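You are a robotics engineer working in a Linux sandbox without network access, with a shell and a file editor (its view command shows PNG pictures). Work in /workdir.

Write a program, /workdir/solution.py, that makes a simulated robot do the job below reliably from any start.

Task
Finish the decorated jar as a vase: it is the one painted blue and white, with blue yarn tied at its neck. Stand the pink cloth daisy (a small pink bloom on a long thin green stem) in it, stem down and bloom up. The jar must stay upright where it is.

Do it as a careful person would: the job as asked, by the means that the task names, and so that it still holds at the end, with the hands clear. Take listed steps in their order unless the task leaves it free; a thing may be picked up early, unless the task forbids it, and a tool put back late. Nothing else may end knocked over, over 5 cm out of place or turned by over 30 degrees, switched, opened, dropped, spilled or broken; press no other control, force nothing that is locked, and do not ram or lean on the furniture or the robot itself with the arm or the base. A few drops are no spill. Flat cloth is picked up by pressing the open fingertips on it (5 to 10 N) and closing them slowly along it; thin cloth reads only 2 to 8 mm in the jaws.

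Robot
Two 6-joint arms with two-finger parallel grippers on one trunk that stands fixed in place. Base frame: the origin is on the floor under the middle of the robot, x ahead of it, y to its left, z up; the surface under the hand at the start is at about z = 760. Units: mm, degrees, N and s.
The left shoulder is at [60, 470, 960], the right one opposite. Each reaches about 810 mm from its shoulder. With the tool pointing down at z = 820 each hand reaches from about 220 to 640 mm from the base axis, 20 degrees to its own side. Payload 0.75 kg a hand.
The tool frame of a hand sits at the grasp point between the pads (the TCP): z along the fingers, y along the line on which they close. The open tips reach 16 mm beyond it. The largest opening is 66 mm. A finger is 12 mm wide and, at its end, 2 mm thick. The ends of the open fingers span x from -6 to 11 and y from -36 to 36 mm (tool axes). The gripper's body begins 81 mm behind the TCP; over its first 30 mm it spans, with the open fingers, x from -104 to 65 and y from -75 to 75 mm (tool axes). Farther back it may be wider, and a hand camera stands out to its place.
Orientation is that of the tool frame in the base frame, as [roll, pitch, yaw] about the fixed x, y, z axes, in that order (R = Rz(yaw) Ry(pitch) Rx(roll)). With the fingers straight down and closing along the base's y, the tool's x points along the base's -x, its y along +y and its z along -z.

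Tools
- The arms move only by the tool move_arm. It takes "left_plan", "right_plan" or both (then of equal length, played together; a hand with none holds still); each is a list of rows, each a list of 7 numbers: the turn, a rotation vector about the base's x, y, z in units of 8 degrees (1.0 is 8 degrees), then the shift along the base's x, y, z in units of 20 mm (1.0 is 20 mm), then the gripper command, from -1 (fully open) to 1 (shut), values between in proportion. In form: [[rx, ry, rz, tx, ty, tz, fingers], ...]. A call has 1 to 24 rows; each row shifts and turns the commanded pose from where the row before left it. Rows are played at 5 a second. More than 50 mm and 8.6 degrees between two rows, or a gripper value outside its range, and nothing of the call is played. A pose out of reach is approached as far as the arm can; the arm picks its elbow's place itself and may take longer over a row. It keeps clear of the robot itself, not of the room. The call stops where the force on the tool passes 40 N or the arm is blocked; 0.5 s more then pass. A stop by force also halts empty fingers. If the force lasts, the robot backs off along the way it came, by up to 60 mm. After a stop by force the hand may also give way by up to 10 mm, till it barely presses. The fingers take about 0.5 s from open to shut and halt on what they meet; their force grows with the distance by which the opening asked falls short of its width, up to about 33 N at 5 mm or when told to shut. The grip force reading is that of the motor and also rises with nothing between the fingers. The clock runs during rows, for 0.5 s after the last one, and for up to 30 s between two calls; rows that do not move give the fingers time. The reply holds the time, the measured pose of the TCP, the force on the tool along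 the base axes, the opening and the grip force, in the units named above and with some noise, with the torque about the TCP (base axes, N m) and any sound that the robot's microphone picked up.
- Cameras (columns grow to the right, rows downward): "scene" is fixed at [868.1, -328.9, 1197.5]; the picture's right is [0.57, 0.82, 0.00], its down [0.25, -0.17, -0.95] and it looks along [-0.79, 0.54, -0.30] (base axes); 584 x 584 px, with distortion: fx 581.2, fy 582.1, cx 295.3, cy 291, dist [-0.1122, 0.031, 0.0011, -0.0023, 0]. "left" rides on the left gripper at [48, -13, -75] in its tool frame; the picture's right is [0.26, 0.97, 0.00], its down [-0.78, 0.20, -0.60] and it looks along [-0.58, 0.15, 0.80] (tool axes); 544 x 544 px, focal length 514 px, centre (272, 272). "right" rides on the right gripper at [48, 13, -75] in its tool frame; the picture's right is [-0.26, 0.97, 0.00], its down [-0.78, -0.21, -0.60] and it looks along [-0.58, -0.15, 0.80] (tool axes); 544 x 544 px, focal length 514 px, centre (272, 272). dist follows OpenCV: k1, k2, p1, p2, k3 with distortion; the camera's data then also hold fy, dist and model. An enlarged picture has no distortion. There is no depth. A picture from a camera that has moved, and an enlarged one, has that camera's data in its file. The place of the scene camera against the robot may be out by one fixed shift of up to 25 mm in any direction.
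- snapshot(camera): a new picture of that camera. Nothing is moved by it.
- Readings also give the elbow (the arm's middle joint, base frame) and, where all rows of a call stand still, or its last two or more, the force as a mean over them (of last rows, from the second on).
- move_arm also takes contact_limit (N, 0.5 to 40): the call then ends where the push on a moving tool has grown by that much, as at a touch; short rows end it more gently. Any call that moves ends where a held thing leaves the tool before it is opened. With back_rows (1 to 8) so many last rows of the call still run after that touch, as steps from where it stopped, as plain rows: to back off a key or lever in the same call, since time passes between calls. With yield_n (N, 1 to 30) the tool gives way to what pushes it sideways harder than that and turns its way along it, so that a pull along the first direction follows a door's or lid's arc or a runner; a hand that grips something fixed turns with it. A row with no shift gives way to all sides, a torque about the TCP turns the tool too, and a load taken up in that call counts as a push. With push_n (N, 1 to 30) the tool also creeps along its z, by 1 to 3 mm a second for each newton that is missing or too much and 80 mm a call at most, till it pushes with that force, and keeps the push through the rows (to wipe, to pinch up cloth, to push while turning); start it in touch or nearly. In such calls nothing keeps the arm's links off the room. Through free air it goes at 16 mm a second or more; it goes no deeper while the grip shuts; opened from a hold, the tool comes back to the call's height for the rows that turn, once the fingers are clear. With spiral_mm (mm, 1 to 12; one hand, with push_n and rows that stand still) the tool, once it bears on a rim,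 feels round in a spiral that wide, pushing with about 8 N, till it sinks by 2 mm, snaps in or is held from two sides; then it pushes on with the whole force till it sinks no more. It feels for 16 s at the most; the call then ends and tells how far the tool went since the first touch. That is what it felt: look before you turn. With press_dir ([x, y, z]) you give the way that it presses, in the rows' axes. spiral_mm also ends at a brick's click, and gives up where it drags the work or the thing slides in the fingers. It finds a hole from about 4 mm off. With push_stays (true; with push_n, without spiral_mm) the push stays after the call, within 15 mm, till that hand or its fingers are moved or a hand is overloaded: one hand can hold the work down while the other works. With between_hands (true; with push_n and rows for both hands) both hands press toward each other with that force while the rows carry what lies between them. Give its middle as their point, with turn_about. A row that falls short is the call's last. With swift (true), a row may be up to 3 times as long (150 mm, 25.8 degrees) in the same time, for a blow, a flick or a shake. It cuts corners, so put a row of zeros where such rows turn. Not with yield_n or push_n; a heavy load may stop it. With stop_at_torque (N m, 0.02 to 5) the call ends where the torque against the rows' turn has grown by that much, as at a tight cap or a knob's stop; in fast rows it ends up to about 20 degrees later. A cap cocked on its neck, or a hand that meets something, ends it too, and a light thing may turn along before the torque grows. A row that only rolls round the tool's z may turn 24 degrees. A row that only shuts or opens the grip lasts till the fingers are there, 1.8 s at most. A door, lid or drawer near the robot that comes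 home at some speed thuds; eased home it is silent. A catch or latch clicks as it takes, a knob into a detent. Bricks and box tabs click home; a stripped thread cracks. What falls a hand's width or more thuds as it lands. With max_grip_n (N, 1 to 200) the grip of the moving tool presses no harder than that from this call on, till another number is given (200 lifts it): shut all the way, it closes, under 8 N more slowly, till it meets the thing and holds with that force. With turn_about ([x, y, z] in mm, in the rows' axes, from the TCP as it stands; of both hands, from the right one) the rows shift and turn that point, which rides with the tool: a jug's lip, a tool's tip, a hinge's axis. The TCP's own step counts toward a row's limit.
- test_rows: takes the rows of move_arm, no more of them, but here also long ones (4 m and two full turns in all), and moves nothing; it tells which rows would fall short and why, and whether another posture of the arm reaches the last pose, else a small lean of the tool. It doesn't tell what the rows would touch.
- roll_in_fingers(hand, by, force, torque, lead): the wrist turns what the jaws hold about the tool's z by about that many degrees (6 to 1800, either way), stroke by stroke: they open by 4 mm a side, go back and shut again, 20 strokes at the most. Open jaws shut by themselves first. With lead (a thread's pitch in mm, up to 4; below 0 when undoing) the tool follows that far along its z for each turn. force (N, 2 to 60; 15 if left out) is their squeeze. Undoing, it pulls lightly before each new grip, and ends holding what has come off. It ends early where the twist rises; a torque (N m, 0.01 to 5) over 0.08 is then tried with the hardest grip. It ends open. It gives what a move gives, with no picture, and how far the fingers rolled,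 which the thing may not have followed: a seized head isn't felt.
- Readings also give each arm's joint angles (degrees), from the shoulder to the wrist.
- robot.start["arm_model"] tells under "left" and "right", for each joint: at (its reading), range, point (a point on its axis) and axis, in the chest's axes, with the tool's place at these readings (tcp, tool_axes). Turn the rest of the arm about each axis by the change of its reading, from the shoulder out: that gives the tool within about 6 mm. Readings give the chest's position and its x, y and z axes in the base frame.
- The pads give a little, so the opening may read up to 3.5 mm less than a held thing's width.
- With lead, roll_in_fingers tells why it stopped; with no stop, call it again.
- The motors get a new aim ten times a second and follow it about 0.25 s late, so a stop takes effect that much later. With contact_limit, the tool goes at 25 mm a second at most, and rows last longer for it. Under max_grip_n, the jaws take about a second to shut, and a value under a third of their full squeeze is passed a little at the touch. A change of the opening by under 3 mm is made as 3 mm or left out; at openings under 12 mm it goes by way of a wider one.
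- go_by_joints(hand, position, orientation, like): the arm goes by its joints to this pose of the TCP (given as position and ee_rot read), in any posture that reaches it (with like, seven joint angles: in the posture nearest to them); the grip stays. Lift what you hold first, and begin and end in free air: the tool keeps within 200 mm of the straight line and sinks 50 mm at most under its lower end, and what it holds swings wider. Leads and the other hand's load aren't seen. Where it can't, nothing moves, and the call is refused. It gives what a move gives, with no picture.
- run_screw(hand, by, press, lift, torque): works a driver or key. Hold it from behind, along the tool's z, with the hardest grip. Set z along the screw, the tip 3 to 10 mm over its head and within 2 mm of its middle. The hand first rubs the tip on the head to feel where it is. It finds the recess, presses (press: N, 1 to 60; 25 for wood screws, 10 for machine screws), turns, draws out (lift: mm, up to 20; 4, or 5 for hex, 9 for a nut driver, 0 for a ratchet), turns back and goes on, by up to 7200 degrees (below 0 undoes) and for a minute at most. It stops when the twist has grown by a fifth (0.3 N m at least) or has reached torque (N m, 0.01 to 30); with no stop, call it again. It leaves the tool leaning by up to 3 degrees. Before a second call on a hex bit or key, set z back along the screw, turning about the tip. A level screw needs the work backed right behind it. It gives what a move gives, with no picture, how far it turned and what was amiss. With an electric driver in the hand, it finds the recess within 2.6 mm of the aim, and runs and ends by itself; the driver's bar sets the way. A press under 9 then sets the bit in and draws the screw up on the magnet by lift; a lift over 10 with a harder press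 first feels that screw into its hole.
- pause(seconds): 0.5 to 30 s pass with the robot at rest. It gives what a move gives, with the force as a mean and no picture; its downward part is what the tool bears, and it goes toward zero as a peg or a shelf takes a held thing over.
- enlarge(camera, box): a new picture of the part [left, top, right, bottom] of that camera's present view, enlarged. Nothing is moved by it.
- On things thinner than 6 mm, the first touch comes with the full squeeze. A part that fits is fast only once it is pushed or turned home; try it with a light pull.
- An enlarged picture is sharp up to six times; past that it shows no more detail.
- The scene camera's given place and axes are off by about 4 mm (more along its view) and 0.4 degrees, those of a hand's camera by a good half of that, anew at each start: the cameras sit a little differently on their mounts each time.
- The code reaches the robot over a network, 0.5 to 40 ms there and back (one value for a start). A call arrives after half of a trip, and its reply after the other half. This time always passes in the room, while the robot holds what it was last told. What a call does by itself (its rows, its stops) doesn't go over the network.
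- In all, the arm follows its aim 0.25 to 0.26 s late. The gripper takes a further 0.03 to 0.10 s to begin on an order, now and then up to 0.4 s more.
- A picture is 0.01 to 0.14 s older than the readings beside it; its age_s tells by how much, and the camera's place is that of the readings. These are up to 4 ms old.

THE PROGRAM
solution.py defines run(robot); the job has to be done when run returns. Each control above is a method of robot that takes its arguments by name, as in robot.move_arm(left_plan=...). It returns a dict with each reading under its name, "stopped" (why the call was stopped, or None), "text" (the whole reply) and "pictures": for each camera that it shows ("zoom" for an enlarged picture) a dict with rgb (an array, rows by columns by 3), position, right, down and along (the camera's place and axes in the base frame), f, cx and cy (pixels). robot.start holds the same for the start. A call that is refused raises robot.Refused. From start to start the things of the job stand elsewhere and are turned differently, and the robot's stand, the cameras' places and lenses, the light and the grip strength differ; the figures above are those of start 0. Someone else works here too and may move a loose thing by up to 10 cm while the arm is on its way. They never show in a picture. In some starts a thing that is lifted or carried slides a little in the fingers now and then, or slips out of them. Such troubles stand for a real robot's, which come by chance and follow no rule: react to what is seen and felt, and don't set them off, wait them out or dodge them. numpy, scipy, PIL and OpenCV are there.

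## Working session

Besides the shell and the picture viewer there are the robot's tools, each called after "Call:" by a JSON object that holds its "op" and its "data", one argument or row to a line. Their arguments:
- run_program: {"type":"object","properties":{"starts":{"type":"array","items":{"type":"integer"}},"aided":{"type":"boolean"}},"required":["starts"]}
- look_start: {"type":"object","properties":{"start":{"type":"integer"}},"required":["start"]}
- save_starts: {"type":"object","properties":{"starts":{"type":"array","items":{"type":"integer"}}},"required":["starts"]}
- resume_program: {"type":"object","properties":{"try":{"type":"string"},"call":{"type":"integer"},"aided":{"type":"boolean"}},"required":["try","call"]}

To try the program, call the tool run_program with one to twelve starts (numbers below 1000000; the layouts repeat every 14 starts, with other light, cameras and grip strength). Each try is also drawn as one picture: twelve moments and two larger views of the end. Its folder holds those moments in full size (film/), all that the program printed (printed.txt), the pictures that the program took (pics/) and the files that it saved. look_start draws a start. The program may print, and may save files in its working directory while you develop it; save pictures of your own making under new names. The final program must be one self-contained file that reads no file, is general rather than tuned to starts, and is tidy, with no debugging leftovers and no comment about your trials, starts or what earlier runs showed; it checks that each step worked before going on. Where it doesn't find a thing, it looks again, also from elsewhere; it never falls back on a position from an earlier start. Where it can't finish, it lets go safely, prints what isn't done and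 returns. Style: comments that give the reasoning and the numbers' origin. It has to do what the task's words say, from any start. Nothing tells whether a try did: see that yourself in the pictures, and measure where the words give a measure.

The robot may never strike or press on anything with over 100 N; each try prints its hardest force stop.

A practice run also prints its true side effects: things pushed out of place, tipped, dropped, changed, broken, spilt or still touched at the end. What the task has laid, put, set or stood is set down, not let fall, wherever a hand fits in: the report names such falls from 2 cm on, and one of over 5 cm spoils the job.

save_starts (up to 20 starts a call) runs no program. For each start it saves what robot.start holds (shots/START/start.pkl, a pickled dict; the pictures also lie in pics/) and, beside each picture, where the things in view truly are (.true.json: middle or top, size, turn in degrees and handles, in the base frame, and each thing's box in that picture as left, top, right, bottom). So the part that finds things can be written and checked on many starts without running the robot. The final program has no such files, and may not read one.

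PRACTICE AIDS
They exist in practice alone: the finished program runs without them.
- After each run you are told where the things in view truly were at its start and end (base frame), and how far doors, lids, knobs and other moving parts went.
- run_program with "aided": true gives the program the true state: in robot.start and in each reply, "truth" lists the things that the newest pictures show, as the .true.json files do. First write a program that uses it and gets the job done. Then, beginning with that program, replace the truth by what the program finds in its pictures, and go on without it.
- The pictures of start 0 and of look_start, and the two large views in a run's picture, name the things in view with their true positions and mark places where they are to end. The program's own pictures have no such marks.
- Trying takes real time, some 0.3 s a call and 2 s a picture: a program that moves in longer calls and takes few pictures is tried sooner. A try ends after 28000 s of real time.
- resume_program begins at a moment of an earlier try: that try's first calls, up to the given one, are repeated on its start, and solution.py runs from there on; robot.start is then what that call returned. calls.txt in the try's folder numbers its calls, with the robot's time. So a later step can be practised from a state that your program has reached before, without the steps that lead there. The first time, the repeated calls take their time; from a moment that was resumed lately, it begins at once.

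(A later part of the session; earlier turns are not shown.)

```bash
cd /workdir && sed -n 330,720p dev/main.py
```

```text
        mine, theirs = self.points[pairs[:, 0]], other.points[pairs[:, 1]]
        good = np.flatnonzero(cv2.findHomography(mine, theirs, cv2.RANSAC, 1.5)[1])
        if len(set(pairs[good, 1])) < 14:
            return None
        good = good[::len(good) // 60 + 1]
        return mine[good], theirs[good]


class Survey:
    """Finds the errors of all stations from the spots of cloth that their pictures share."""

    def __init__(self):
        self.stations, self.patches, self.links = [], [], []

    def add(self, view):
        new = Patch(view)
        if not len(new.points):
            return
        if view.station not in self.stations:
            self.stations.append(view.station)
        shared = [(view.shows(np.c_[p.placed(), np.full(len(p.points), TABLE_Z)]).sum(), p)
                  for p in self.patches if p.station is not view.station]
        links = []
        # A handful of partners fixes a pose; more only cost time.
        for _, old in sorted(shared, key=lambda s: -s[0])[:8]:
            pairs = new.match(old) if len(links) < 5 else None
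            if pairs is not None:
                links.append((new, old, *pairs))
        if links and not self.adjust(self.links + links):
            return
        for _, old, points, _ in links:
            new.station.matches += len(points)
            old.station.matches += len(points)
        self.patches.append(new)
        self.links += links

    def adjust(self, links):
        """Fits the scene's station and the 8 newest of the hands. False if the links cannot all be right."""
        hands = [s for s in self.stations if s.name != "scene"]
        free = [s for s in self.stations if s not in hands[:-8]]
        links = [k for k in links if k[0].station in free or k[1].station in free]
        patches = {p for k in links for p in k[:2]}
        # Standard deviations from the robot's description: the scene camera is true in its axes but shifted by up
        # to 25 mm, a hand is some millimetres and 2 to 6 degrees off. A feature is good to about 0.8 mm.
        spread = np.array([np.repeat([0.3, 12] if s.name == "scene" else [3, 4], 3) for s in free])

        def misfit(errors):
            error_of = dict(zip(free, errors.reshape(-1, 6)))
            maps = {p: p.to_table(error_of.get(p.station)) for p in patches}
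            gaps = [cv2.perspectiveTransform(b[None], np.linalg.solve(maps[p], maps[q]))[0] - a for p, q, a, b in links]
            return np.r_[np.concatenate(gaps).ravel() / 0.8, errors / spread.ravel()]

        fit = least_squares(misfit, np.concatenate([s.error for s in free]), xtol=1e-4, ftol=1e-5, max_nfev=25)
        errors = fit.x.reshape(-1, 6)
        if np.abs(errors / spread).max() > 4.5 or np.percentile(np.abs(fit.fun), 98) > 3:
            return False
        for station, error in zip(free, errors):
            station.error = error
        return True


# ---------------------------------------------------------------- finding things

def spots(view, image):
    """(ray, solid angle) of each patch of a colour map that is more than grain."""
    _, _, stats, centres = cv2.connectedComponentsWithStats(cv2.dilate((image > 0.5).astype(np.uint8), np.ones((3, 3))))
    return [(view.rays(centre)[0], area / view.focal.prod())
            for centre, area in zip(centres[1:], stats[1:, cv2.CC_STAT_AREA]) if area > 12]


def bloom_sized(solid_angle, far):
    """A bloom shows 1400 mm2 of its face, more with blur, and little when it is edge on and half hidden."""
    return 70 < solid_angle * far ** 2 < 2800


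def blooms_at(view, z):
    """Where the pink spots of a view would be at this height, if they then have a bloom's size."""
    places = [(view.down_to(ray, z), size) for ray, size in spots(view, view.pink)]
    return [place for place, size in places if bloom_sized(size, distance(place, view.eye))]


def blooms_in_space(views):
    """Places where two cameras both see a pink spot of a bloom's size."""
    sightings = [(view, *spot) for view in views for spot in spots(view, view.pink)]
    places = []
    for (a, ray_a, size_a), (b, ray_b, size_b) in itertools.combinations(sightings, 2):
        if 15 < angle_between(ray_a, ray_b) < 165:
            far_a, far_b = np.linalg.lstsq(np.column_stack([ray_a, -ray_b]), b.eye - a.eye, rcond=None)[0]
            on_a, on_b = a.eye + far_a * ray_a, b.eye + far_b * ray_b
            # The middles of two views of one bloom differ by up to half its radius.
            if min(far_a, far_b) > 0 and distance(on_a, on_b) < 12:
                if bloom_sized(size_a, far_a) and bloom_sized(size_b, far_b):
                    places.append((on_a + on_b) / 2)
    return places


def jar_fit(view, places):
    """How well a jar at each place agrees with the picture (up to 1), and its shares of blue and white.

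    The jar is blue up to 55 mm and white from there to its shoulder at 110 mm. Blue beside it or ahead of its foot
    counts against a place: that centres the fit and rules out blue things of another size. What the picture cuts
    off lowers the fit of all places alike, or it would pull the jar into the picture.
    """
    towards = flat(view.eye - places.mean(0))
    front = turn(UP, np.arange(-80, 81, 16)) @ towards
    sides = np.outer([-47, -43, 43, 47], np.cross(UP, towards))

    def mean_at(image, ring, heights):
        points = places[:, None] + (ring[:, None] + np.outer(heights, UP)).reshape(-1, 3)
        shown = view.shows(points)
        return view.read(image, points).sum(1) / np.maximum(shown.sum(1), 1) * shown.mean()

    blue = mean_at(view.blue, 37 * front, np.arange(3, 50, 6.5))
    white = mean_at(view.white, 36 * front, np.arange(64, 106, 8))
    spill = mean_at(view.blue, sides, [12, 24, 36, 48]) + mean_at(view.blue, 46 * front, [0])
    return 0.6 * blue + 0.4 * white - 0.3 * spill, blue, white


def climb_to_jar(views, place):
    """The place near this one where a jar fits all views best, and its fit in the best view that shows both colours."""
    # Two wide passes, since the blue leaves on the white part can put the first guess far out, then a fine one.
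    for reach in (50, 30, 10):
        places = place + square_grid(np.linspace(-reach, reach, 17))
        fits = np.array([jar_fit(view, places) for view in views])
        total = fits[:, 0].sum(0)
        weights = np.maximum(total - 0.97 * total.max(), 0) + 1e-9
        place = weights @ places / weights.sum()
    score, blue, white = fits[:, :, total.argmax()].T
    return np.max(score * (blue > 0.55) * (white > 0.3)), place


def find_jar(views, in_reach):
    """The middle of the jar's foot, or None if no view shows more than half of it."""
    guesses = []
    for view in views:
        for ray, size in spots(view, view.blue):
            # The blue band's face is about 4400 mm2; its middle is 28 mm up and as far ahead of the jar's axis.
            face = view.down_to(ray, TABLE_Z + 28)
            place = face - 28 * UP + 28 * flat(ray)
            if 400 < size * distance(face, view.eye) ** 2 < 11000 and in_reach(place):
                if all(distance(place, guess) > 20 for guess in guesses):
                    guesses.append(place)
    return max([(0.5, None)] + [climb_to_jar(views, guess) for guess in guesses], key=lambda found: found[0])[1]


def stem_evidence(view, points, axes):
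    """For lines sampled at points (n, m, 3): how much each sample looks like a piece of stem, -0.3 to 1.

    The cloth is green too, so colour is not enough. A stem differs from what lies on both sides of it in the same
    way, is a purer green than that, and hardly changes along its length.
    """
    middle = view.project(points)
    step = view.project(points + STEM_RADIUS * unit(np.cross(axes[:, None], points - view.eye))) - middle
    left, inner_a, inner_b, right = (sample(view.tint, middle + k * step) for k in (-1.9, -0.35, 0.35, 1.9))
    inner = (inner_a + inner_b) / 2
    contrast = np.sqrt(np.maximum(((inner - left) * (inner - right)).sum(-1), 0))
    greener = np.minimum(inner_a[..., 0], inner_b[..., 0]) - np.maximum(left[..., 0], right[..., 0])
    change = distance(inner[:, 1:], inner[:, :-1])
    change = np.minimum(np.c_[change[:, :1], change], np.c_[change, change[:, -1:]])
    green = ramp(inner[..., 0], 0.05, 0.22) * ramp(inner[..., 1], 0.0, 0.08)
    # The print's own grain makes about 0.04 in these units, a plainly visible stem 0.2.
    evidence = (contrast + np.clip(greener, -0.1, 0.1) - 1.5 * change - 0.04) / 0.15
    return np.clip(evidence, -0.3, 1) * green * view.inside(middle)


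# The stem in one view: how many mm of it were seen, its line, and the samples' places along it with their evidence.
Trace = namedtuple("Trace", "view seen rod marks evidence")


def trace(view, guess, pivot, spin, swing, slide, span):
    """The best line within this swing about the spin axis and this sideways slide of the guess.

    Pivot and span are measured from the daisy's top. The first pass steps by less than the stem's radius, so that
    it cannot be missed; the second refines it.
    """
    marks = np.linspace(*span, 36)
    centre, axis = guess.at(pivot), guess.axis
    pitch = np.degrees(STEM_RADIUS / np.abs(marks - pivot).max())
    for turns, slides in ((np.arange(-swing, swing, pitch), np.arange(-slide, slide + 0.1, 1.25)),
                          (np.linspace(-1.5, 1.5, 13) * pitch, np.linspace(-1.5, 1.5, 11))):
        axes = np.repeat(turn(spin, turns) @ axis, len(slides), 0)
        centres = centre + unit(np.cross(spin, axes)) * np.tile(slides, len(turns))[:, None]
        evidence = stem_evidence(view, centres[:, None] + (pivot - marks)[:, None] * axes[:, None], axes)
        best = evidence.sum(1).argmax()
        centre, axis = centres[best], axes[best]
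    return Trace(view, evidence[best].mean() * np.ptp(marks), Rod(centre + pivot * axis, axis), marks, evidence[best])


def traces_near(views, guess, pivot, swing, slide, span):
    """The stem's line in each view that shows it near the guess, the clearest first."""
    traces = []
    for view in views:
        marks = np.linspace(*span, 40)
        marks = marks[view.shows(guess.at(marks))]
        side = np.cross(unit(guess.at(pivot) - view.eye), guess.axis)
        # A piece under 20 mm, or one seen within 15 degrees of end on, has no direction to speak of.
        if len(marks) and np.ptp(marks) > 20 and np.linalg.norm(side) > 0.25:
            found = trace(view, guess, pivot, unit(np.cross(guess.axis, side)), swing, slide, marks[[0, -1]])
            # What the print gives by chance grows with the root of the length and stays under twice that.
            if found.seen > 2 * np.sqrt(np.ptp(marks)):
                traces.append(found)
    return sorted(traces, key=lambda t: -t.seen)


def spread_of(traces):
    """The widest angle between the traces' planes of sight."""
    normals = [np.cross(t.rod.axis, t.rod.top - t.view.eye) for t in traces]
    return max([acute(a, b) for a, b in itertools.combinations(normals, 2)], default=0)


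def slide_to_bloom(views, rod, reach):
    """Moves the rod along itself till its top is in the bloom. Returns the best view's fit (up to 1) and the Rod."""
    shifts = np.arange(-reach, reach + 0.1, 0.5)
    spokes = turn(rod.axis, np.arange(0, 360, 15)) @ unit(np.cross(rod.axis, views[0].eye - rod.top))

    def ring(view, radius, depth):
        return view.read(view.pink, rod.at(depth - shifts)[:, None] + radius * spokes).mean(1)

    # The petals form a shallow cup: two rings that lie on it should be pink, two just outside it should not.
    fits = np.array([ring(v, 10, 6) + ring(v, 15, 3.5) - ring(v, 27, 1) - ring(v, 27, 7) for v in views]) / 2
    total = fits.sum(0)
    weights = np.maximum(total - 0.85 * total.max(), 0) + 1e-9
    return fits[:, total.argmax()].max(), Rod(rod.at(-weights @ shifts / weights.sum()), rod.axis)


def fuse(guess, traces, slack=np.full(6, 25.0), reach=0):
    """The rod that lies in the planes of sight of all traces; what they leave open stays as guessed.

    Slack is the guess's uncertainty (mm) in x, y and z of the top and of the tip; a clear trace is good to 0.5 mm.
    With a reach, the bloom is sought that far along each trace and its line of sight counts as much. Cameras that
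    all look along a lying stem share one plane of sight, and only those lines tell its height.
    """
    rows, sums = [np.eye(6) / slack], [guess.ends().ravel() / slack]
    for view, _, rod, marks, evidence in traces:
        normal = unit(np.cross(rod.axis, rod.top - view.eye))
        share, weight = marks / DAISY_LENGTH, np.maximum(evidence, 0) / 3
        rows.append(weight[:, None] * np.c_[np.outer(1 - share, normal), np.outer(share, normal)])
        sums.append(weight * (normal @ view.eye))
        fit, slid = slide_to_bloom([view], rod, reach) if reach else (0, rod)
        if fit > 0.2:
            across = unit(np.cross(normal, slid.top - view.eye)) / 0.5
            rows.append(np.r_[across, 0, 0, 0])
            sums.append([across @ view.eye])
    top, tip = np.linalg.lstsq(np.vstack(rows), np.concatenate(sums), rcond=None)[0].reshape(2, 3)
    return Rod(top, top - tip)


def resting_daisy(view, bloom):
    """The best Trace of all headings from a pink spot; nothing counts as seen if the spot has no bloom's shape."""
    found = trace(view, Rod.resting(bloom, 0.0), 0, UP, 180, 10, (20, DAISY_LENGTH - 8))
    fit, rod = slide_to_bloom([view], found.rod, 20)
    return found._replace(seen=found.seen * (fit > 0.2), rod=rod)


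def stands_in(jar, bloom, views):
    """Whether the bloom's daisy is in the jar: it is high up, off to one side, and two views show a stem to the rim."""
    # With the tip on the jar's floor, the mouth leaves the bloom about 55 mm off the axis. One that hangs on the
    # jar's wall leans farther.
    if max(abs(bloom[2] - STANDING_Z), abs(distance(bloom[:2], jar[:2]) - 55)) > 30:
        return False
    rim = jar + JAR_HEIGHT * UP + (MOUTH_RADIUS - STEM_RADIUS) * flat(bloom - jar)
    return len(traces_near(views, Rod(bloom, bloom - rim), 0, 15, 6, (20, 80))) > 1


def yarn_under(view, daisy, grasp):
    """Whether there is blue on the table where the fingertips will close."""
    along = flat(daisy.axis)
    sweep = square_grid(np.linspace(-1, 1, 21)) @ np.array([10 * along, 13 * np.cross(UP, along), UP])
    return view.read(view.blue, np.r_[daisy.at(grasp.from_top)[:2], TABLE_Z + 2] + sweep).mean() > 0.02


# ---------------------------------------------------------------- the arms

class Arm:
    """One arm: its model, its newest readings and its moves."""

    def __init__(self, robot, name):
        self.robot, self.name = robot, name
        self.grip, self.slipped = OPEN, False
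        self.hold = None  # The daisy in the tool's axes as they are read, while it is in the fingers.
        start = robot.start
        model = start["arm_model"][name]
        self.used = [i for i, (low, high) in enumerate(model["range"]) if high > low]
        self.range = np.array(model["range"])[self.used]
        chest = np.array(start["chest axes"])
        axes = unit(np.array(model["axis"])[self.used]) @ chest
        points = np.vstack([np.array(model["point"])[self.used], model["tcp"]]) @ chest + start["chest position"]
        tool = Rotation.from_matrix((np.array(model["tool_axes"]) @ chest).T).as_matrix()
        # The model is given at the present readings; turn it back to all joints at zero.
        for k, i in enumerate(self.used):
            back = turn(axes[k], -model["at"][i])
            points[k + 1:] = (points[k + 1:] - points[k]) @ back.T + points[k]
            axes[k + 1:] = axes[k + 1:] @ back.T
            tool = back @ tool
        self.axes, self.points, self.tool, self.shoulder = axes, points, tool, points[1]
        self.upper, self.fore = points[2] - points[1], points[4] - points[2]
        self.read(start)
        self.command = self.position, self.rotation  # The pose that the motors aim at; no reading tells it.
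        self.station, self.moved = Station(name, self.position), False
        eye, camera = camera_pose(start["pictures"][name])
        self.mount = (eye - self.position) @ self.rotation, self.rotation.T @ camera

    def read(self, reply):
        self.position = np.array(reply[self.name + "_position"])
        self.rotation = Rotation.from_euler("xyz", reply[self.name + "_ee_rot"], degrees=True).as_matrix()
        self.joints = np.array(reply[self.name + "_joint angles"])[self.used]
        self.gap, self.squeeze = reply[self.name + "_finger_gap"], reply[self.name + "_grasp_force"]
        self.force = reply[self.name + "_wrist_force"]

    def forward(self, joints):
        """Joint points (n, 7, 3; the last is the TCP) and tool axes (n, 3, 3)."""
        joints = np.atleast_2d(joints)
        rotation, chain = np.eye(3), [np.tile(self.points[0], (len(joints), 1))]
        for k in range(6):
            rotation = rotation @ turn(self.axes[k], joints[:, k])
            chain.append(chain[-1] + rotation @ (self.points[k + 1] - self.points[k]))
        return np.stack(chain, 1), rotation @ self.tool

    def to_wrist(self, position, rotation):
        """The way from the shoulder to the wrist with the tool at this pose (or at each of a stack of them)."""
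        return position + rotation @ self.tool.T @ (self.points[4] - self.points[6]) - self.shoulder

    def solve(self, position, rotation, least=0):
        """Joint angles for a pose, with the elbow up and the wrist bent down as at the start.

        None if the joints would not have the least margin. The last three axes meet in the wrist, so the first
        three follow from its place alone.
        """
        ax, upper, fore, aim = self.axes, self.upper, self.fore, self.to_wrist(position, rotation)
        a, b, reach = np.linalg.norm([upper, fore, aim], axis=1)
        if not 180 < reach < a + b:  # Nearer than that, the arm is folded up.
            return None
        q = np.zeros(6)
        q[0] = angle_about(ax[0], np.cross(ax[1], UP), aim)
        q[2] = np.degrees(np.arccos((reach ** 2 - a * a - b * b) / (2 * a * b))) - angle_about(ax[2], upper, fore)
        q[1] = angle_about(ax[1], upper + turn(ax[2], q[2]) @ fore, turn(ax[0], -q[0]) @ aim)
        rest = (turn(ax[0], q[0]) @ turn(ax[1], q[1]) @ turn(ax[2], q[2])).T @ rotation @ self.tool.T
        frame = np.array([ax[3], ax[4], np.cross(ax[3], ax[4])])
        q[3:] = Rotation.from_matrix(frame @ rest @ frame.T).as_euler("XYX", degrees=True)
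        q[5] *= np.sign(ax[5] @ ax[3])
        return q if self.margin(q) > least else None

    def solve_all(self, poses):
        """Joint angles for poses that follow each other; None if one is out of reach or a joint would wrap round."""
        joints = []
        for pose in poses:
            q = self.solve(*pose)
            if q is None or (joints and np.abs(q - joints[-1]).max() > 70):
                return None
            joints.append(q)
        return np.array(joints)

    def margin(self, q):
        """Degrees to spare, of which six are kept for a hand's error.

        With the wrist within 15 of straight its rolls race. At 44 the elbow is only 25 mm from full stretch.
        """
        to_ends = np.minimum(q - self.range[:, 0], self.range[:, 1] - q)
        return min(to_ends.min() - 6, q[..., 4].min() - 15, q[..., 2].min() - 44)

    def balls(self, joints=None, hold=None):
        """Balls (n, m, 4) that cover the arm at these joint angles, and the daisy if it is held."""
        chain, rotation = self.forward(self.joints if joints is None else joints)
        steps = np.linspace(0, 1, 6)[:, None]
        links = [chain[:, None, i] * (1 - steps) + chain[:, None, j] * steps for i, j in ((1, 2), (2, 4))]
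        riders, hold = HAND_BALLS, hold or self.hold
        if hold:
            riders = np.r_[riders, np.c_[hold.at(np.linspace(0, DAISY_LENGTH, 8)), [BLOOM_RADIUS] + 7 * [5]]]
        centres = np.concatenate(links + [chain[:, None, 6] + riders[:, :3] @ rotation.transpose(0, 2, 1)], 1)
        radii = np.r_[np.full(12, 38.0), riders[:, 3]]  # The links are about 60 mm square.
        return np.dstack([centres, np.tile(radii, (len(centres), 1))])

    def faces(self, target):
        """Whether the hand's camera has the target in the middle third of its picture."""
        eye, axes = self.position + self.rotation @ self.mount[0], self.rotation @ self.mount[1]
        return angle_between(axes[:, 2], target - eye) < 9

    def send(self, rows, **options):
        """Plays rows of turn and shift with the present grip. Returns why the call was stopped, or None."""
        plan = np.c_[rows[:, :3] / 8, rows[:, 3:] / 20, np.full(len(rows), self.grip)]
        reply = self.robot.move_arm(**{self.name + "_plan": plan.tolist()}, **options)
        self.read(reply)
        self.moved = True
        position, rotation = self.command
        for step in Rotation.from_rotvec(rows[:, :3], degrees=True).as_matrix():
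            rotation = step @ rotation
        # A stop puts the command back on the measured pose.
        self.command = (self.position, self.rotation) if reply["stopped"] else (position + rows[:, 3:].sum(0), rotation)
        return reply["stopped"]

    def play(self, positions, rotations):
```

```bash
cd /workdir && sed -n 720,1100p dev/main.py
```

```text
    def play(self, positions, rotations):
        """Moves by the steps between these poses.

        They add to the command, which leads the soft arm by up to 30 mm. An elbow that is pulled straight by that
        tips over against its stop, so the command is drawn in wherever it comes within 15 mm of full stretch.
        """
        positions = positions - positions[0] + self.command[0]
        rotations = rotations @ rotations[0].T @ self.command[1]
        longest = np.linalg.norm(self.upper) + np.linalg.norm(self.fore) - 15
        reach = self.to_wrist(positions, rotations)[1:]
        positions[1:] -= unit(reach) * np.maximum(np.linalg.norm(reach, axis=1, keepdims=True) - longest, 0)
        turns = Rotation.from_matrix(rotations[1:] @ rotations[:-1].transpose(0, 2, 1)).as_rotvec(degrees=True)
        rows = np.c_[turns, np.diff(positions, axis=0)]
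        for part in np.array_split(rows, -(-len(rows) // 24)):
            stopped = self.send(part)
            if stopped:
                self.slipped |= "left the tool" in stopped
                raise Trouble(f"the {self.name} arm {stopped}")

    def follow(self, path):
        chain, rotations = self.forward(path)
        self.play(chain[:, 6], rotations)

    def straight(self, position, rotation, step):
        """One straight move, in rows of this length; a turn counts as the way of a point 250 mm out."""
        swing = Rotation.from_matrix(rotation @ self.rotation.T).as_rotvec()
        count = int(max(distance(position, self.position), 250 * np.linalg.norm(swing)) / step) + 1
        share = np.r_[np.linspace(0, 1, count + 1), 1][:, None]
        self.play(self.position + share * (position - self.position),
                  Rotation.from_rotvec(share * swing).as_matrix() @ self.rotation)

    def touches(self):
        """On a way down, friction reads as an upward push of up to 10 N; a touch adds 2 N for each millimetre."""
        return self.force[2] > 12

    def settle(self, position, rotation, step=10.0, within=2.0):
        """The soft joints come to rest off their command, so what is left of the way is commanded again."""
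        for _ in range(4):
            self.straight(position, rotation, step)
            if distance(position, self.position) < within or self.touches():
                break
        if distance(position, self.position) > 12:
            raise Trouble(f"the {self.name} arm does not get to its place")

    def fingers(self, grip, **options):
        """The daisy rolls as the fingers close on it, which can end the call early; then it is given again."""
        self.grip, self.slipped = grip, False
        if self.send(np.zeros((6, 6)), **options):
            self.send(np.zeros((6, 6)), **options)


# ---------------------------------------------------------------- planning
# Costs are in rough degrees of wrist motion. They only rank choices that are all possible.

def hand_balls(position, rotation):
    return np.c_[position + HAND_BALLS[:, :3] @ rotation.T, HAND_BALLS[:, 3]]


def jar_gap(balls, jar):
    """Least gap between the balls and the jar."""
    beside = np.maximum(distance(balls[..., :2], jar[:2]) - JAR_RADIUS, 0)
    above = np.maximum(balls[..., 2] - TABLE_Z - JAR_HEIGHT, 0)
    return (np.hypot(beside, above) - balls[..., 3]).min(-1)


def room(balls, jar=None, others=None):
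    """Least gap, for each posture, between the balls and the table, the robot's stand, the jar and other balls."""
    centres = balls[..., :3]
    gaps = [centres[..., 2] - TABLE_Z, distance(centres, np.clip(centres, *PLANK)),
            distance(centres[..., :2], POLE) - 60]
    if others is not None:
        others = others.reshape(-1, 4)
        # The other arm's place is uncertain too, by about 20 mm.
        gaps.append((distance(centres[..., None, :], others[:, :3]) - others[:, 3]).min(-1) - 20)
    gap = (np.min(gaps, 0) - balls[..., 3]).min(-1)
    return gap if jar is None else np.minimum(gap, jar_gap(balls, jar))


def sight(eye, targets, balls):
    """Least gap between the balls and the lines from the eye to the targets."""
    balls, lines = balls.reshape(-1, 4), np.atleast_2d(targets) - eye
    centres = balls[:, :3] - eye
    share = np.clip(centres @ lines.T / (lines ** 2).sum(1), 0, 1)
    return (distance(centres[:, None], share[..., None] * lines) - balls[:, 3:]).min()


# Ways to bend a swing: bulges of the first three joints, and a lead or lag of the wrist.
DETOURS = np.array(list(itertools.product((0, -12, 12, -25, 25), (0, -8, -18, -32), (0, -14, 14), (0, -0.25, 0.25))))


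def route(arm, start, goal, jar, others=None, hold=None):
    """Joint angles, one set for each row, of the mildest clear swing from start to goal; None if there is none."""
    def path_of(count, bulge):
        share = (1 - np.cos(np.linspace(0, np.pi, count + 1)))[:, None] / 2
        return start + share * (goal - start) + np.sin(np.pi * share) * bulge

    bulges = np.c_[DETOURS[:, :3], DETOURS[:, 3:] * (goal - start)[3:]]
    costs = np.linalg.norm(DETOURS * (1, 0.8, 0.8, 40), axis=1)
    # The daisy should go no farther out or in than its way's ends: there it could fall out of reach or off the table.
    if hold or arm.hold:
        out = np.linalg.norm(arm.forward(np.r_[[start, goal], (start + goal) / 2 + bulges])[0][:, 6, :2], axis=1)
        costs += np.abs(out[2:] - np.clip(out[2:], *sorted(out[:2]))) / 2
    for bulge in bulges[np.argsort(costs, kind="stable")]:
        path = path_of(30, bulge)
        if arm.margin(path) < min(0, arm.margin(start)) - 0.1:
            continue
        balls = arm.balls(path, hold)
        # Keep 45 mm from what is known, for sag and lag, and 75 mm from the table, for the low things on it.
        gaps = np.minimum(room(balls, jar, others), 0.6 * (balls[..., 2] - balls[..., 3] - TABLE_Z).min(1))
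        # The ends may be closer than that; from them the gap has to widen with the way gone.
        travel = np.r_[0, np.cumsum(distance(balls[1:], balls[:-1]).max(1))]
        wanted = np.minimum(45, np.minimum(gaps[0] + travel / 8, gaps[-1] + (travel[-1] - travel) / 8) - 6)
        if (gaps >= wanted).all():
            # At most 40 mm and 0.12 rad a row, safely under the 50 mm and 8.6 degrees allowed.
            chain, rotations = arm.forward(path)
            swings = Rotation.from_matrix(rotations[1:] @ rotations[:-1].transpose(0, 2, 1)).magnitude()
            rows = 30 * max(distance(chain[1:, 6], chain[:-1, 6]).max() / 40, swings.max() / 0.12)
            return path_of(int(rows) + 2, bulge)
    return None


# A way to take the daisy from above: the place on its stem, the side of the hand's camera (-1: towards the tip),
# the fingers' tilt towards the tip and their roll about the stem.
Grasp = namedtuple("Grasp", "from_top side tilt roll")
# The stem is bare between the bloom's cup (to 14 mm from the top) and the leaves (43 to 115 mm), and below those.
# Only a hold near the top stays above the jar's rim; the two low ones serve to fetch the daisy to a better place.
# Tilted fingers overhang the bloom, so they keep farther from it. Each 10 degrees of lean reach 35 mm farther.
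GRASPS = [Grasp(*g) for g in itertools.product((32, 38, 135, 170), (-1, 1), (5, 15, -5, 25, -15, -30),
                                               (0, 10, -10, 20, -20))
          if g[0] == (38 if g[2] > 15 else 32) or g[0] > 115]


def grasp_pose(daisy, grasp, over_yarn=False):
    """The tool's true pose for a grasp.

    For a stem that lies flat the fingertips are on the table. Over yarn they keep 5 mm up, as far as that leaves them
    4 mm under the stem's middle.
    """
    across = unit(np.cross(UP, daisy.axis))
    y, z = -grasp.side * across, turn(across, grasp.tilt) @ np.cross(across, daisy.axis)
    rotation = turn(daisy.axis, grasp.roll) @ np.column_stack([np.cross(y, z), y, z])
    position = daisy.at(grasp.from_top) - rotation @ PINCH
    lowest = (position + FINGERTIPS @ rotation.T)[:, 2].min()
    floor = np.clip(daisy.at(grasp.from_top)[2] - 4, TABLE_Z, TABLE_Z + 5 * over_yarn)
    return position + max(floor - lowest, 0) * UP, rotation


def approach(position, rotation, height):
    """The pose at this height over a grasp.

    The last 16 mm are plumb. Above them the hand backs off along its camera's line of sight to the pinch, which
    keeps the stem in the picture.
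    """
    back = rotation @ np.array([0.5, 0, -1])
    return position + 16 * UP + (height - 16) * back / back[2], rotation


def upright_pose(hold, heading, jar, tip_height, lean=0.0):
    """Tool pose with the fingers on this heading and the stem in the jar's neck, its tip this high over the table."""
    rotation = align(hold.axis, UP)
    rotation = turn(level(heading + 90), lean) @ turn(UP, angle_about(UP, rotation[:, 2], level(heading))) @ rotation
    tip = Rod(jar + (JAR_HEIGHT - 25) * UP, rotation @ hold.axis).at_height(TABLE_Z + tip_height)
    return tip - rotation @ hold.tip, rotation


def rim_gap(hold, jar):
    """Gap between hand and jar when a daisy held in this way stands on the jar's floor."""
    return jar_gap(hand_balls(*upright_pose(hold, 0.0, jar, JAR_FLOOR, LEAN)), jar)


def over_mouth(jar):
    """Points of the stem over the jar that the cameras should see."""
    return jar + np.outer(JAR_HEIGHT + np.array([10, 70, 130]), UP)


def bloom_zone(jar):
    """The ball that holds the bloom of a standing daisy, whichever way it leans."""
    return np.array([[*jar[:2], STANDING_Z, 90.0]])


def insertions(arm, hold, jar):
    """Yields (heading, joint angles from over the mouth to the end of the retreat) for all headings in reach."""
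    for heading in range(0, 360, 10):
        position, rotation = upright_pose(hold, heading, jar, JAR_FLOOR, LEAN)
        joints = arm.solve_all([upright_pose(hold, heading, jar, JAR_HEIGHT + 60), upright_pose(hold, heading, jar, 60),
                                (position, rotation), (position - RETREAT * level(heading), rotation)])
        if joints is not None and room(arm.balls(joints, hold)[:, :-8]).min() > 15:
            yield heading, joints


class Carry(namedtuple("Carry", "cost heading joints path")):
    """The swing to the jar, and the joint angles of the insertion that follows it."""

    def postures(self):
        return np.r_[self.joints, self.path[::3]]


def plan_carry(arm, start, hold, jar, eye, avoid=()):
    """The best Carry from these joint angles, or None.

    Good ones leave the joints room for corrections, do not hide the stem from the eye and keep off the headings
    to avoid.
    """
    options = []
    for heading, joints in insertions(arm, hold, jar):
        cost = 3 * max(22 - arm.margin(joints), 0)
        cost += max(15 - sight(eye, over_mouth(jar), arm.balls(joints[0], hold)[:, :-8]), 0)
        cost += sum(3 * max(40 - angle_between(level(heading), level(h)), 0) for h in avoid)
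        options.append((cost + 0.1 * np.abs(joints[0] - start).max(), heading, joints))
    for cost, heading, joints in sorted(options, key=lambda o: o[0])[:5]:
        path = route(arm, start, joints[0], jar, hold=hold)
        if path is not None:
            return Carry(cost, heading, joints, path)
    return None


def reaches_jar(arm, jar):
    """Whether the arm can stand a daisy that it holds in the plainest way in the jar."""
    daisy = Rod.resting(LYING_Z * UP, 0.0)
    return any(insertions(arm, daisy.held_by(*grasp_pose(daisy, GRASPS[0])), jar))


Pick = namedtuple("Pick", "cost arm grasp hover carry")


def plan_pick(arms, daisy, jar, eye, failed=()):
    """The best Pick, or None. Its carry is None if the daisy has to be laid down and taken again.

    Each failed Pick makes joints to spare count for more; after two with one arm and side, another comes out ahead.
    """
    options = []
    for arm, grasp in itertools.product(arms, GRASPS):
        position, rotation = grasp_pose(daisy, grasp)
        poses = approach(position, rotation, HOVER), (position, rotation), (position + HOVER * UP, rotation)
        joints = arm.solve_all(poses)
        gap = -1 if joints is None else room(arm.balls(joints)[:, :12 + len(HAND_BALLS)], jar).min()
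        if gap > 4:
            # Best is a hand nearly upright, with its camera on the stem, room beside the jar and joints to spare.
            cost = grasp.from_top / 2 + 40 * (grasp.side > 0) + abs(grasp.tilt - 5) + 2 * abs(grasp.roll)
            cost += 4 * max(22 - gap, 0) + 3 * (1 + len(failed)) * max(15 - arm.margin(joints), 0)
            cost += 25 * sum(pick.arm is arm and pick.grasp.side == grasp.side for pick in failed)
            options.append((cost, arm, grasp, joints, daisy.held_by(position, rotation)))
    best, able = None, [arm for arm in arms if reaches_jar(arm, jar)]
    for cost, arm, grasp, (hover, _, lifted), hold in sorted(options, key=lambda o: o[0]):
        if best and cost >= best.cost:
            break
        carry = plan_carry(arm, lifted, hold, jar, eye) if arm in able and rim_gap(hold, jar) > 10 else None
        cost += carry.cost if carry else 300
        if not best or cost < best.cost:
            best = Pick(cost, arm, grasp, hover, carry)
    return best


def viewpoints(arm, target, slope):
    """Yields (cost, eye, joint angles) for places all round the shoulder, with the hand's camera on the target.

    Best is to look down by this slope from 400 mm; nearer, the picture would not hold the whole of a daisy. The hand
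    keeps to the space over the robot and the front of the table: half a metre out, and not behind the stand.
    """
    for offset, height in itertools.product(square_grid(np.arange(-500, 501, 100.0)), (300, 380, 460, 540)):
        eye = np.r_[(arm.shoulder + offset)[:2], TABLE_Z + height]
        far, along = distance(eye, target), unit(target - eye)
        if far > 400 and np.linalg.norm(offset) < 510 and eye[0] > PLANK[0, 0]:
            right = unit(np.cross(UP, along) + 1e-9)
            rotation = np.column_stack([right, np.cross(along, right), along]) @ arm.mount[1].T
            joints = arm.solve(eye - rotation @ arm.mount[0], rotation)
            if joints is not None:
                cost = far / 10 + abs(angle_between(along, UP) - 90 - slope) + 0.05 * np.abs(joints - arm.joints).max()
                yield cost, eye, joints


def ways_to_lay(arm, hold, choices, jar):
    """Yields (resting Rod, tool pose, joint angles over it) for each of the choices that the arm can lay down."""
    for daisy in choices:
        if distance(daisy.at(np.linspace(0, DAISY_LENGTH, 8)), jar).min() < 110:  # Leaves a hand's room by the jar.
            continue
        rotation = align(hold.axis, daisy.axis)
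        rotation = turn(daisy.axis, angle_about(daisy.axis, rotation[:, 2], -UP)) @ rotation
        position = daisy.tip + 3 * UP - rotation @ hold.tip
        joints = arm.solve_all([(position + HOVER * UP, rotation), (position, rotation)])
        if joints is not None and room(arm.balls(joints, hold)[:, :-8], jar).min() > 8:
            if route(arm, arm.joints, joints[0], jar) is not None:
                yield daisy, (position, rotation), joints[0]


# ---------------------------------------------------------------- the job

class Job:
    """The steps of the job, and what is known of the room."""

    def __init__(self, robot):
        self.robot = robot
        self.arms = [Arm(robot, name) for name in ("left", "right")]
        self.hand = self.arms[0]  # The arm that handles the daisy; the free one only looks.
        picture = robot.start["pictures"]["scene"]
        self.scene = View(picture, Station("scene", picture["position"]))
        self.survey = Survey()
        self.survey.add(self.scene)
        self.cloth = Cloth()
        self.jar, self.jar_seen = None, False  # Where it was seen last, and whether that was in the newest look.
        self.daisy = self.last_place = None  # The resting daisy, and where to begin a search for it.
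        self.grasp = self.pinched = None  # The newest Grasp, and the daisy in the tool's true axes as it was taken.
        self.picks, self.pinches = [], []  # Each Pick begun, with its daisy's top, and where the fingers have closed.
        self.headings = []  # Those on which the present hold has been brought over the jar.
        self.maybe_in_jar = False  # The daisy has been carried there and not been laid down since.
        self.way_out = []  # Tool poses that lead from where the hand is into free air.

    def other(self, arm):
        return self.arms[arm is self.arms[0]]

    @property
    def free(self):
        return self.other(self.hand)

    def in_reach(self, places):
        """Within an arm's 810 mm, give or take the error of a first look."""
        return np.min([distance(places[..., :2], arm.shoulder[:2]) for arm in self.arms], 0) < 830

    # ------------------------------------------------------------ moving

    def go(self, arm, joints):
        """Swings an arm to these joint angles; the other one makes way if it has to."""
        other = self.other(arm)
        for _ in range(2):
            path = route(arm, arm.joints, joints, self.jar, other.balls())
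            if path is not None and room(arm.balls(joints), None, other.balls()).min() > 10:
                return arm.follow(path)
            self.park(other)
        raise Trouble(f"there is no clear way for the {arm.name} arm")

    def park(self, arm):
        """Takes a hand out of the way: fingers down, high up, ahead of its own shoulder."""
        joints = arm.solve(arm.shoulder + [300, 0, 140], turn(level(90), 180))
        path = route(arm, arm.joints, joints, self.jar, self.other(arm).balls())
        if path is not None:
            arm.follow(path)

    def back_out(self):
        if self.hand.grip == NARROW:  # A grasp was broken off; the fingers may have the bloom and would lift it.
            self.hand.fingers(AJAR)
        while self.way_out:
            self.hand.straight(*self.way_out.pop(0), step=12)

    def aim(self, arm, target, slope, points=None, eyes=(), busy=None):
        """Points a hand's camera at the target. False if it cannot be done.

        It should see the points past the other arm, from another side than the eyes do, and it has to stay clear
        of the joint angles that the other arm will be busy in.
        """
        other = self.other(arm)
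        points = target if points is None else points
        busy = other.balls(busy)
        obstacles = other.balls()[0]
        if self.jar is not None:  # The daisy may be standing in it.
            obstacles = np.r_[obstacles, bloom_zone(self.jar)]
        keep_out = np.r_[obstacles, busy.reshape(-1, 4)]
        options = []
        for cost, eye, joints in viewpoints(arm, target, slope):
            balls = arm.balls(joints)
            # The hand keeps higher than anything that stands on a craft table.
            if room(balls, self.jar, keep_out).min() > 40 and balls[0, 12:, 2].min() > TABLE_Z + 230:
                cost += 3 * max(15 - sight(eye, points, busy[0]), 0)
                cost += 2 * max(15 - sight(self.scene.eye, points, balls), 0)
                cost += sum(max(75 - acute(flat(e - target), flat(eye - target)), 0) ** 2 / 40 for e in eyes)
                options.append((cost, joints))
        for _, joints in sorted(options, key=lambda o: o[0])[:8]:
            path = route(arm, arm.joints, joints, self.jar, obstacles)
            if path is not None:
                arm.follow(path)
                return True
        return False

    def watch_jar(self, busy, eyes):
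        """Points the free hand's camera at the air over the jar, so flatly that it sees a hanging stem's length."""
        return self.aim(self.free, np.r_[self.jar[:2], STANDING_Z], 28, over_mouth(self.jar), eyes, busy)

    # ------------------------------------------------------------ looking

    def take(self, name, box=None):
        """A new View of a camera's picture, or of a part of it."""
        arm = next((a for a in self.arms if a.name == name), None)
```

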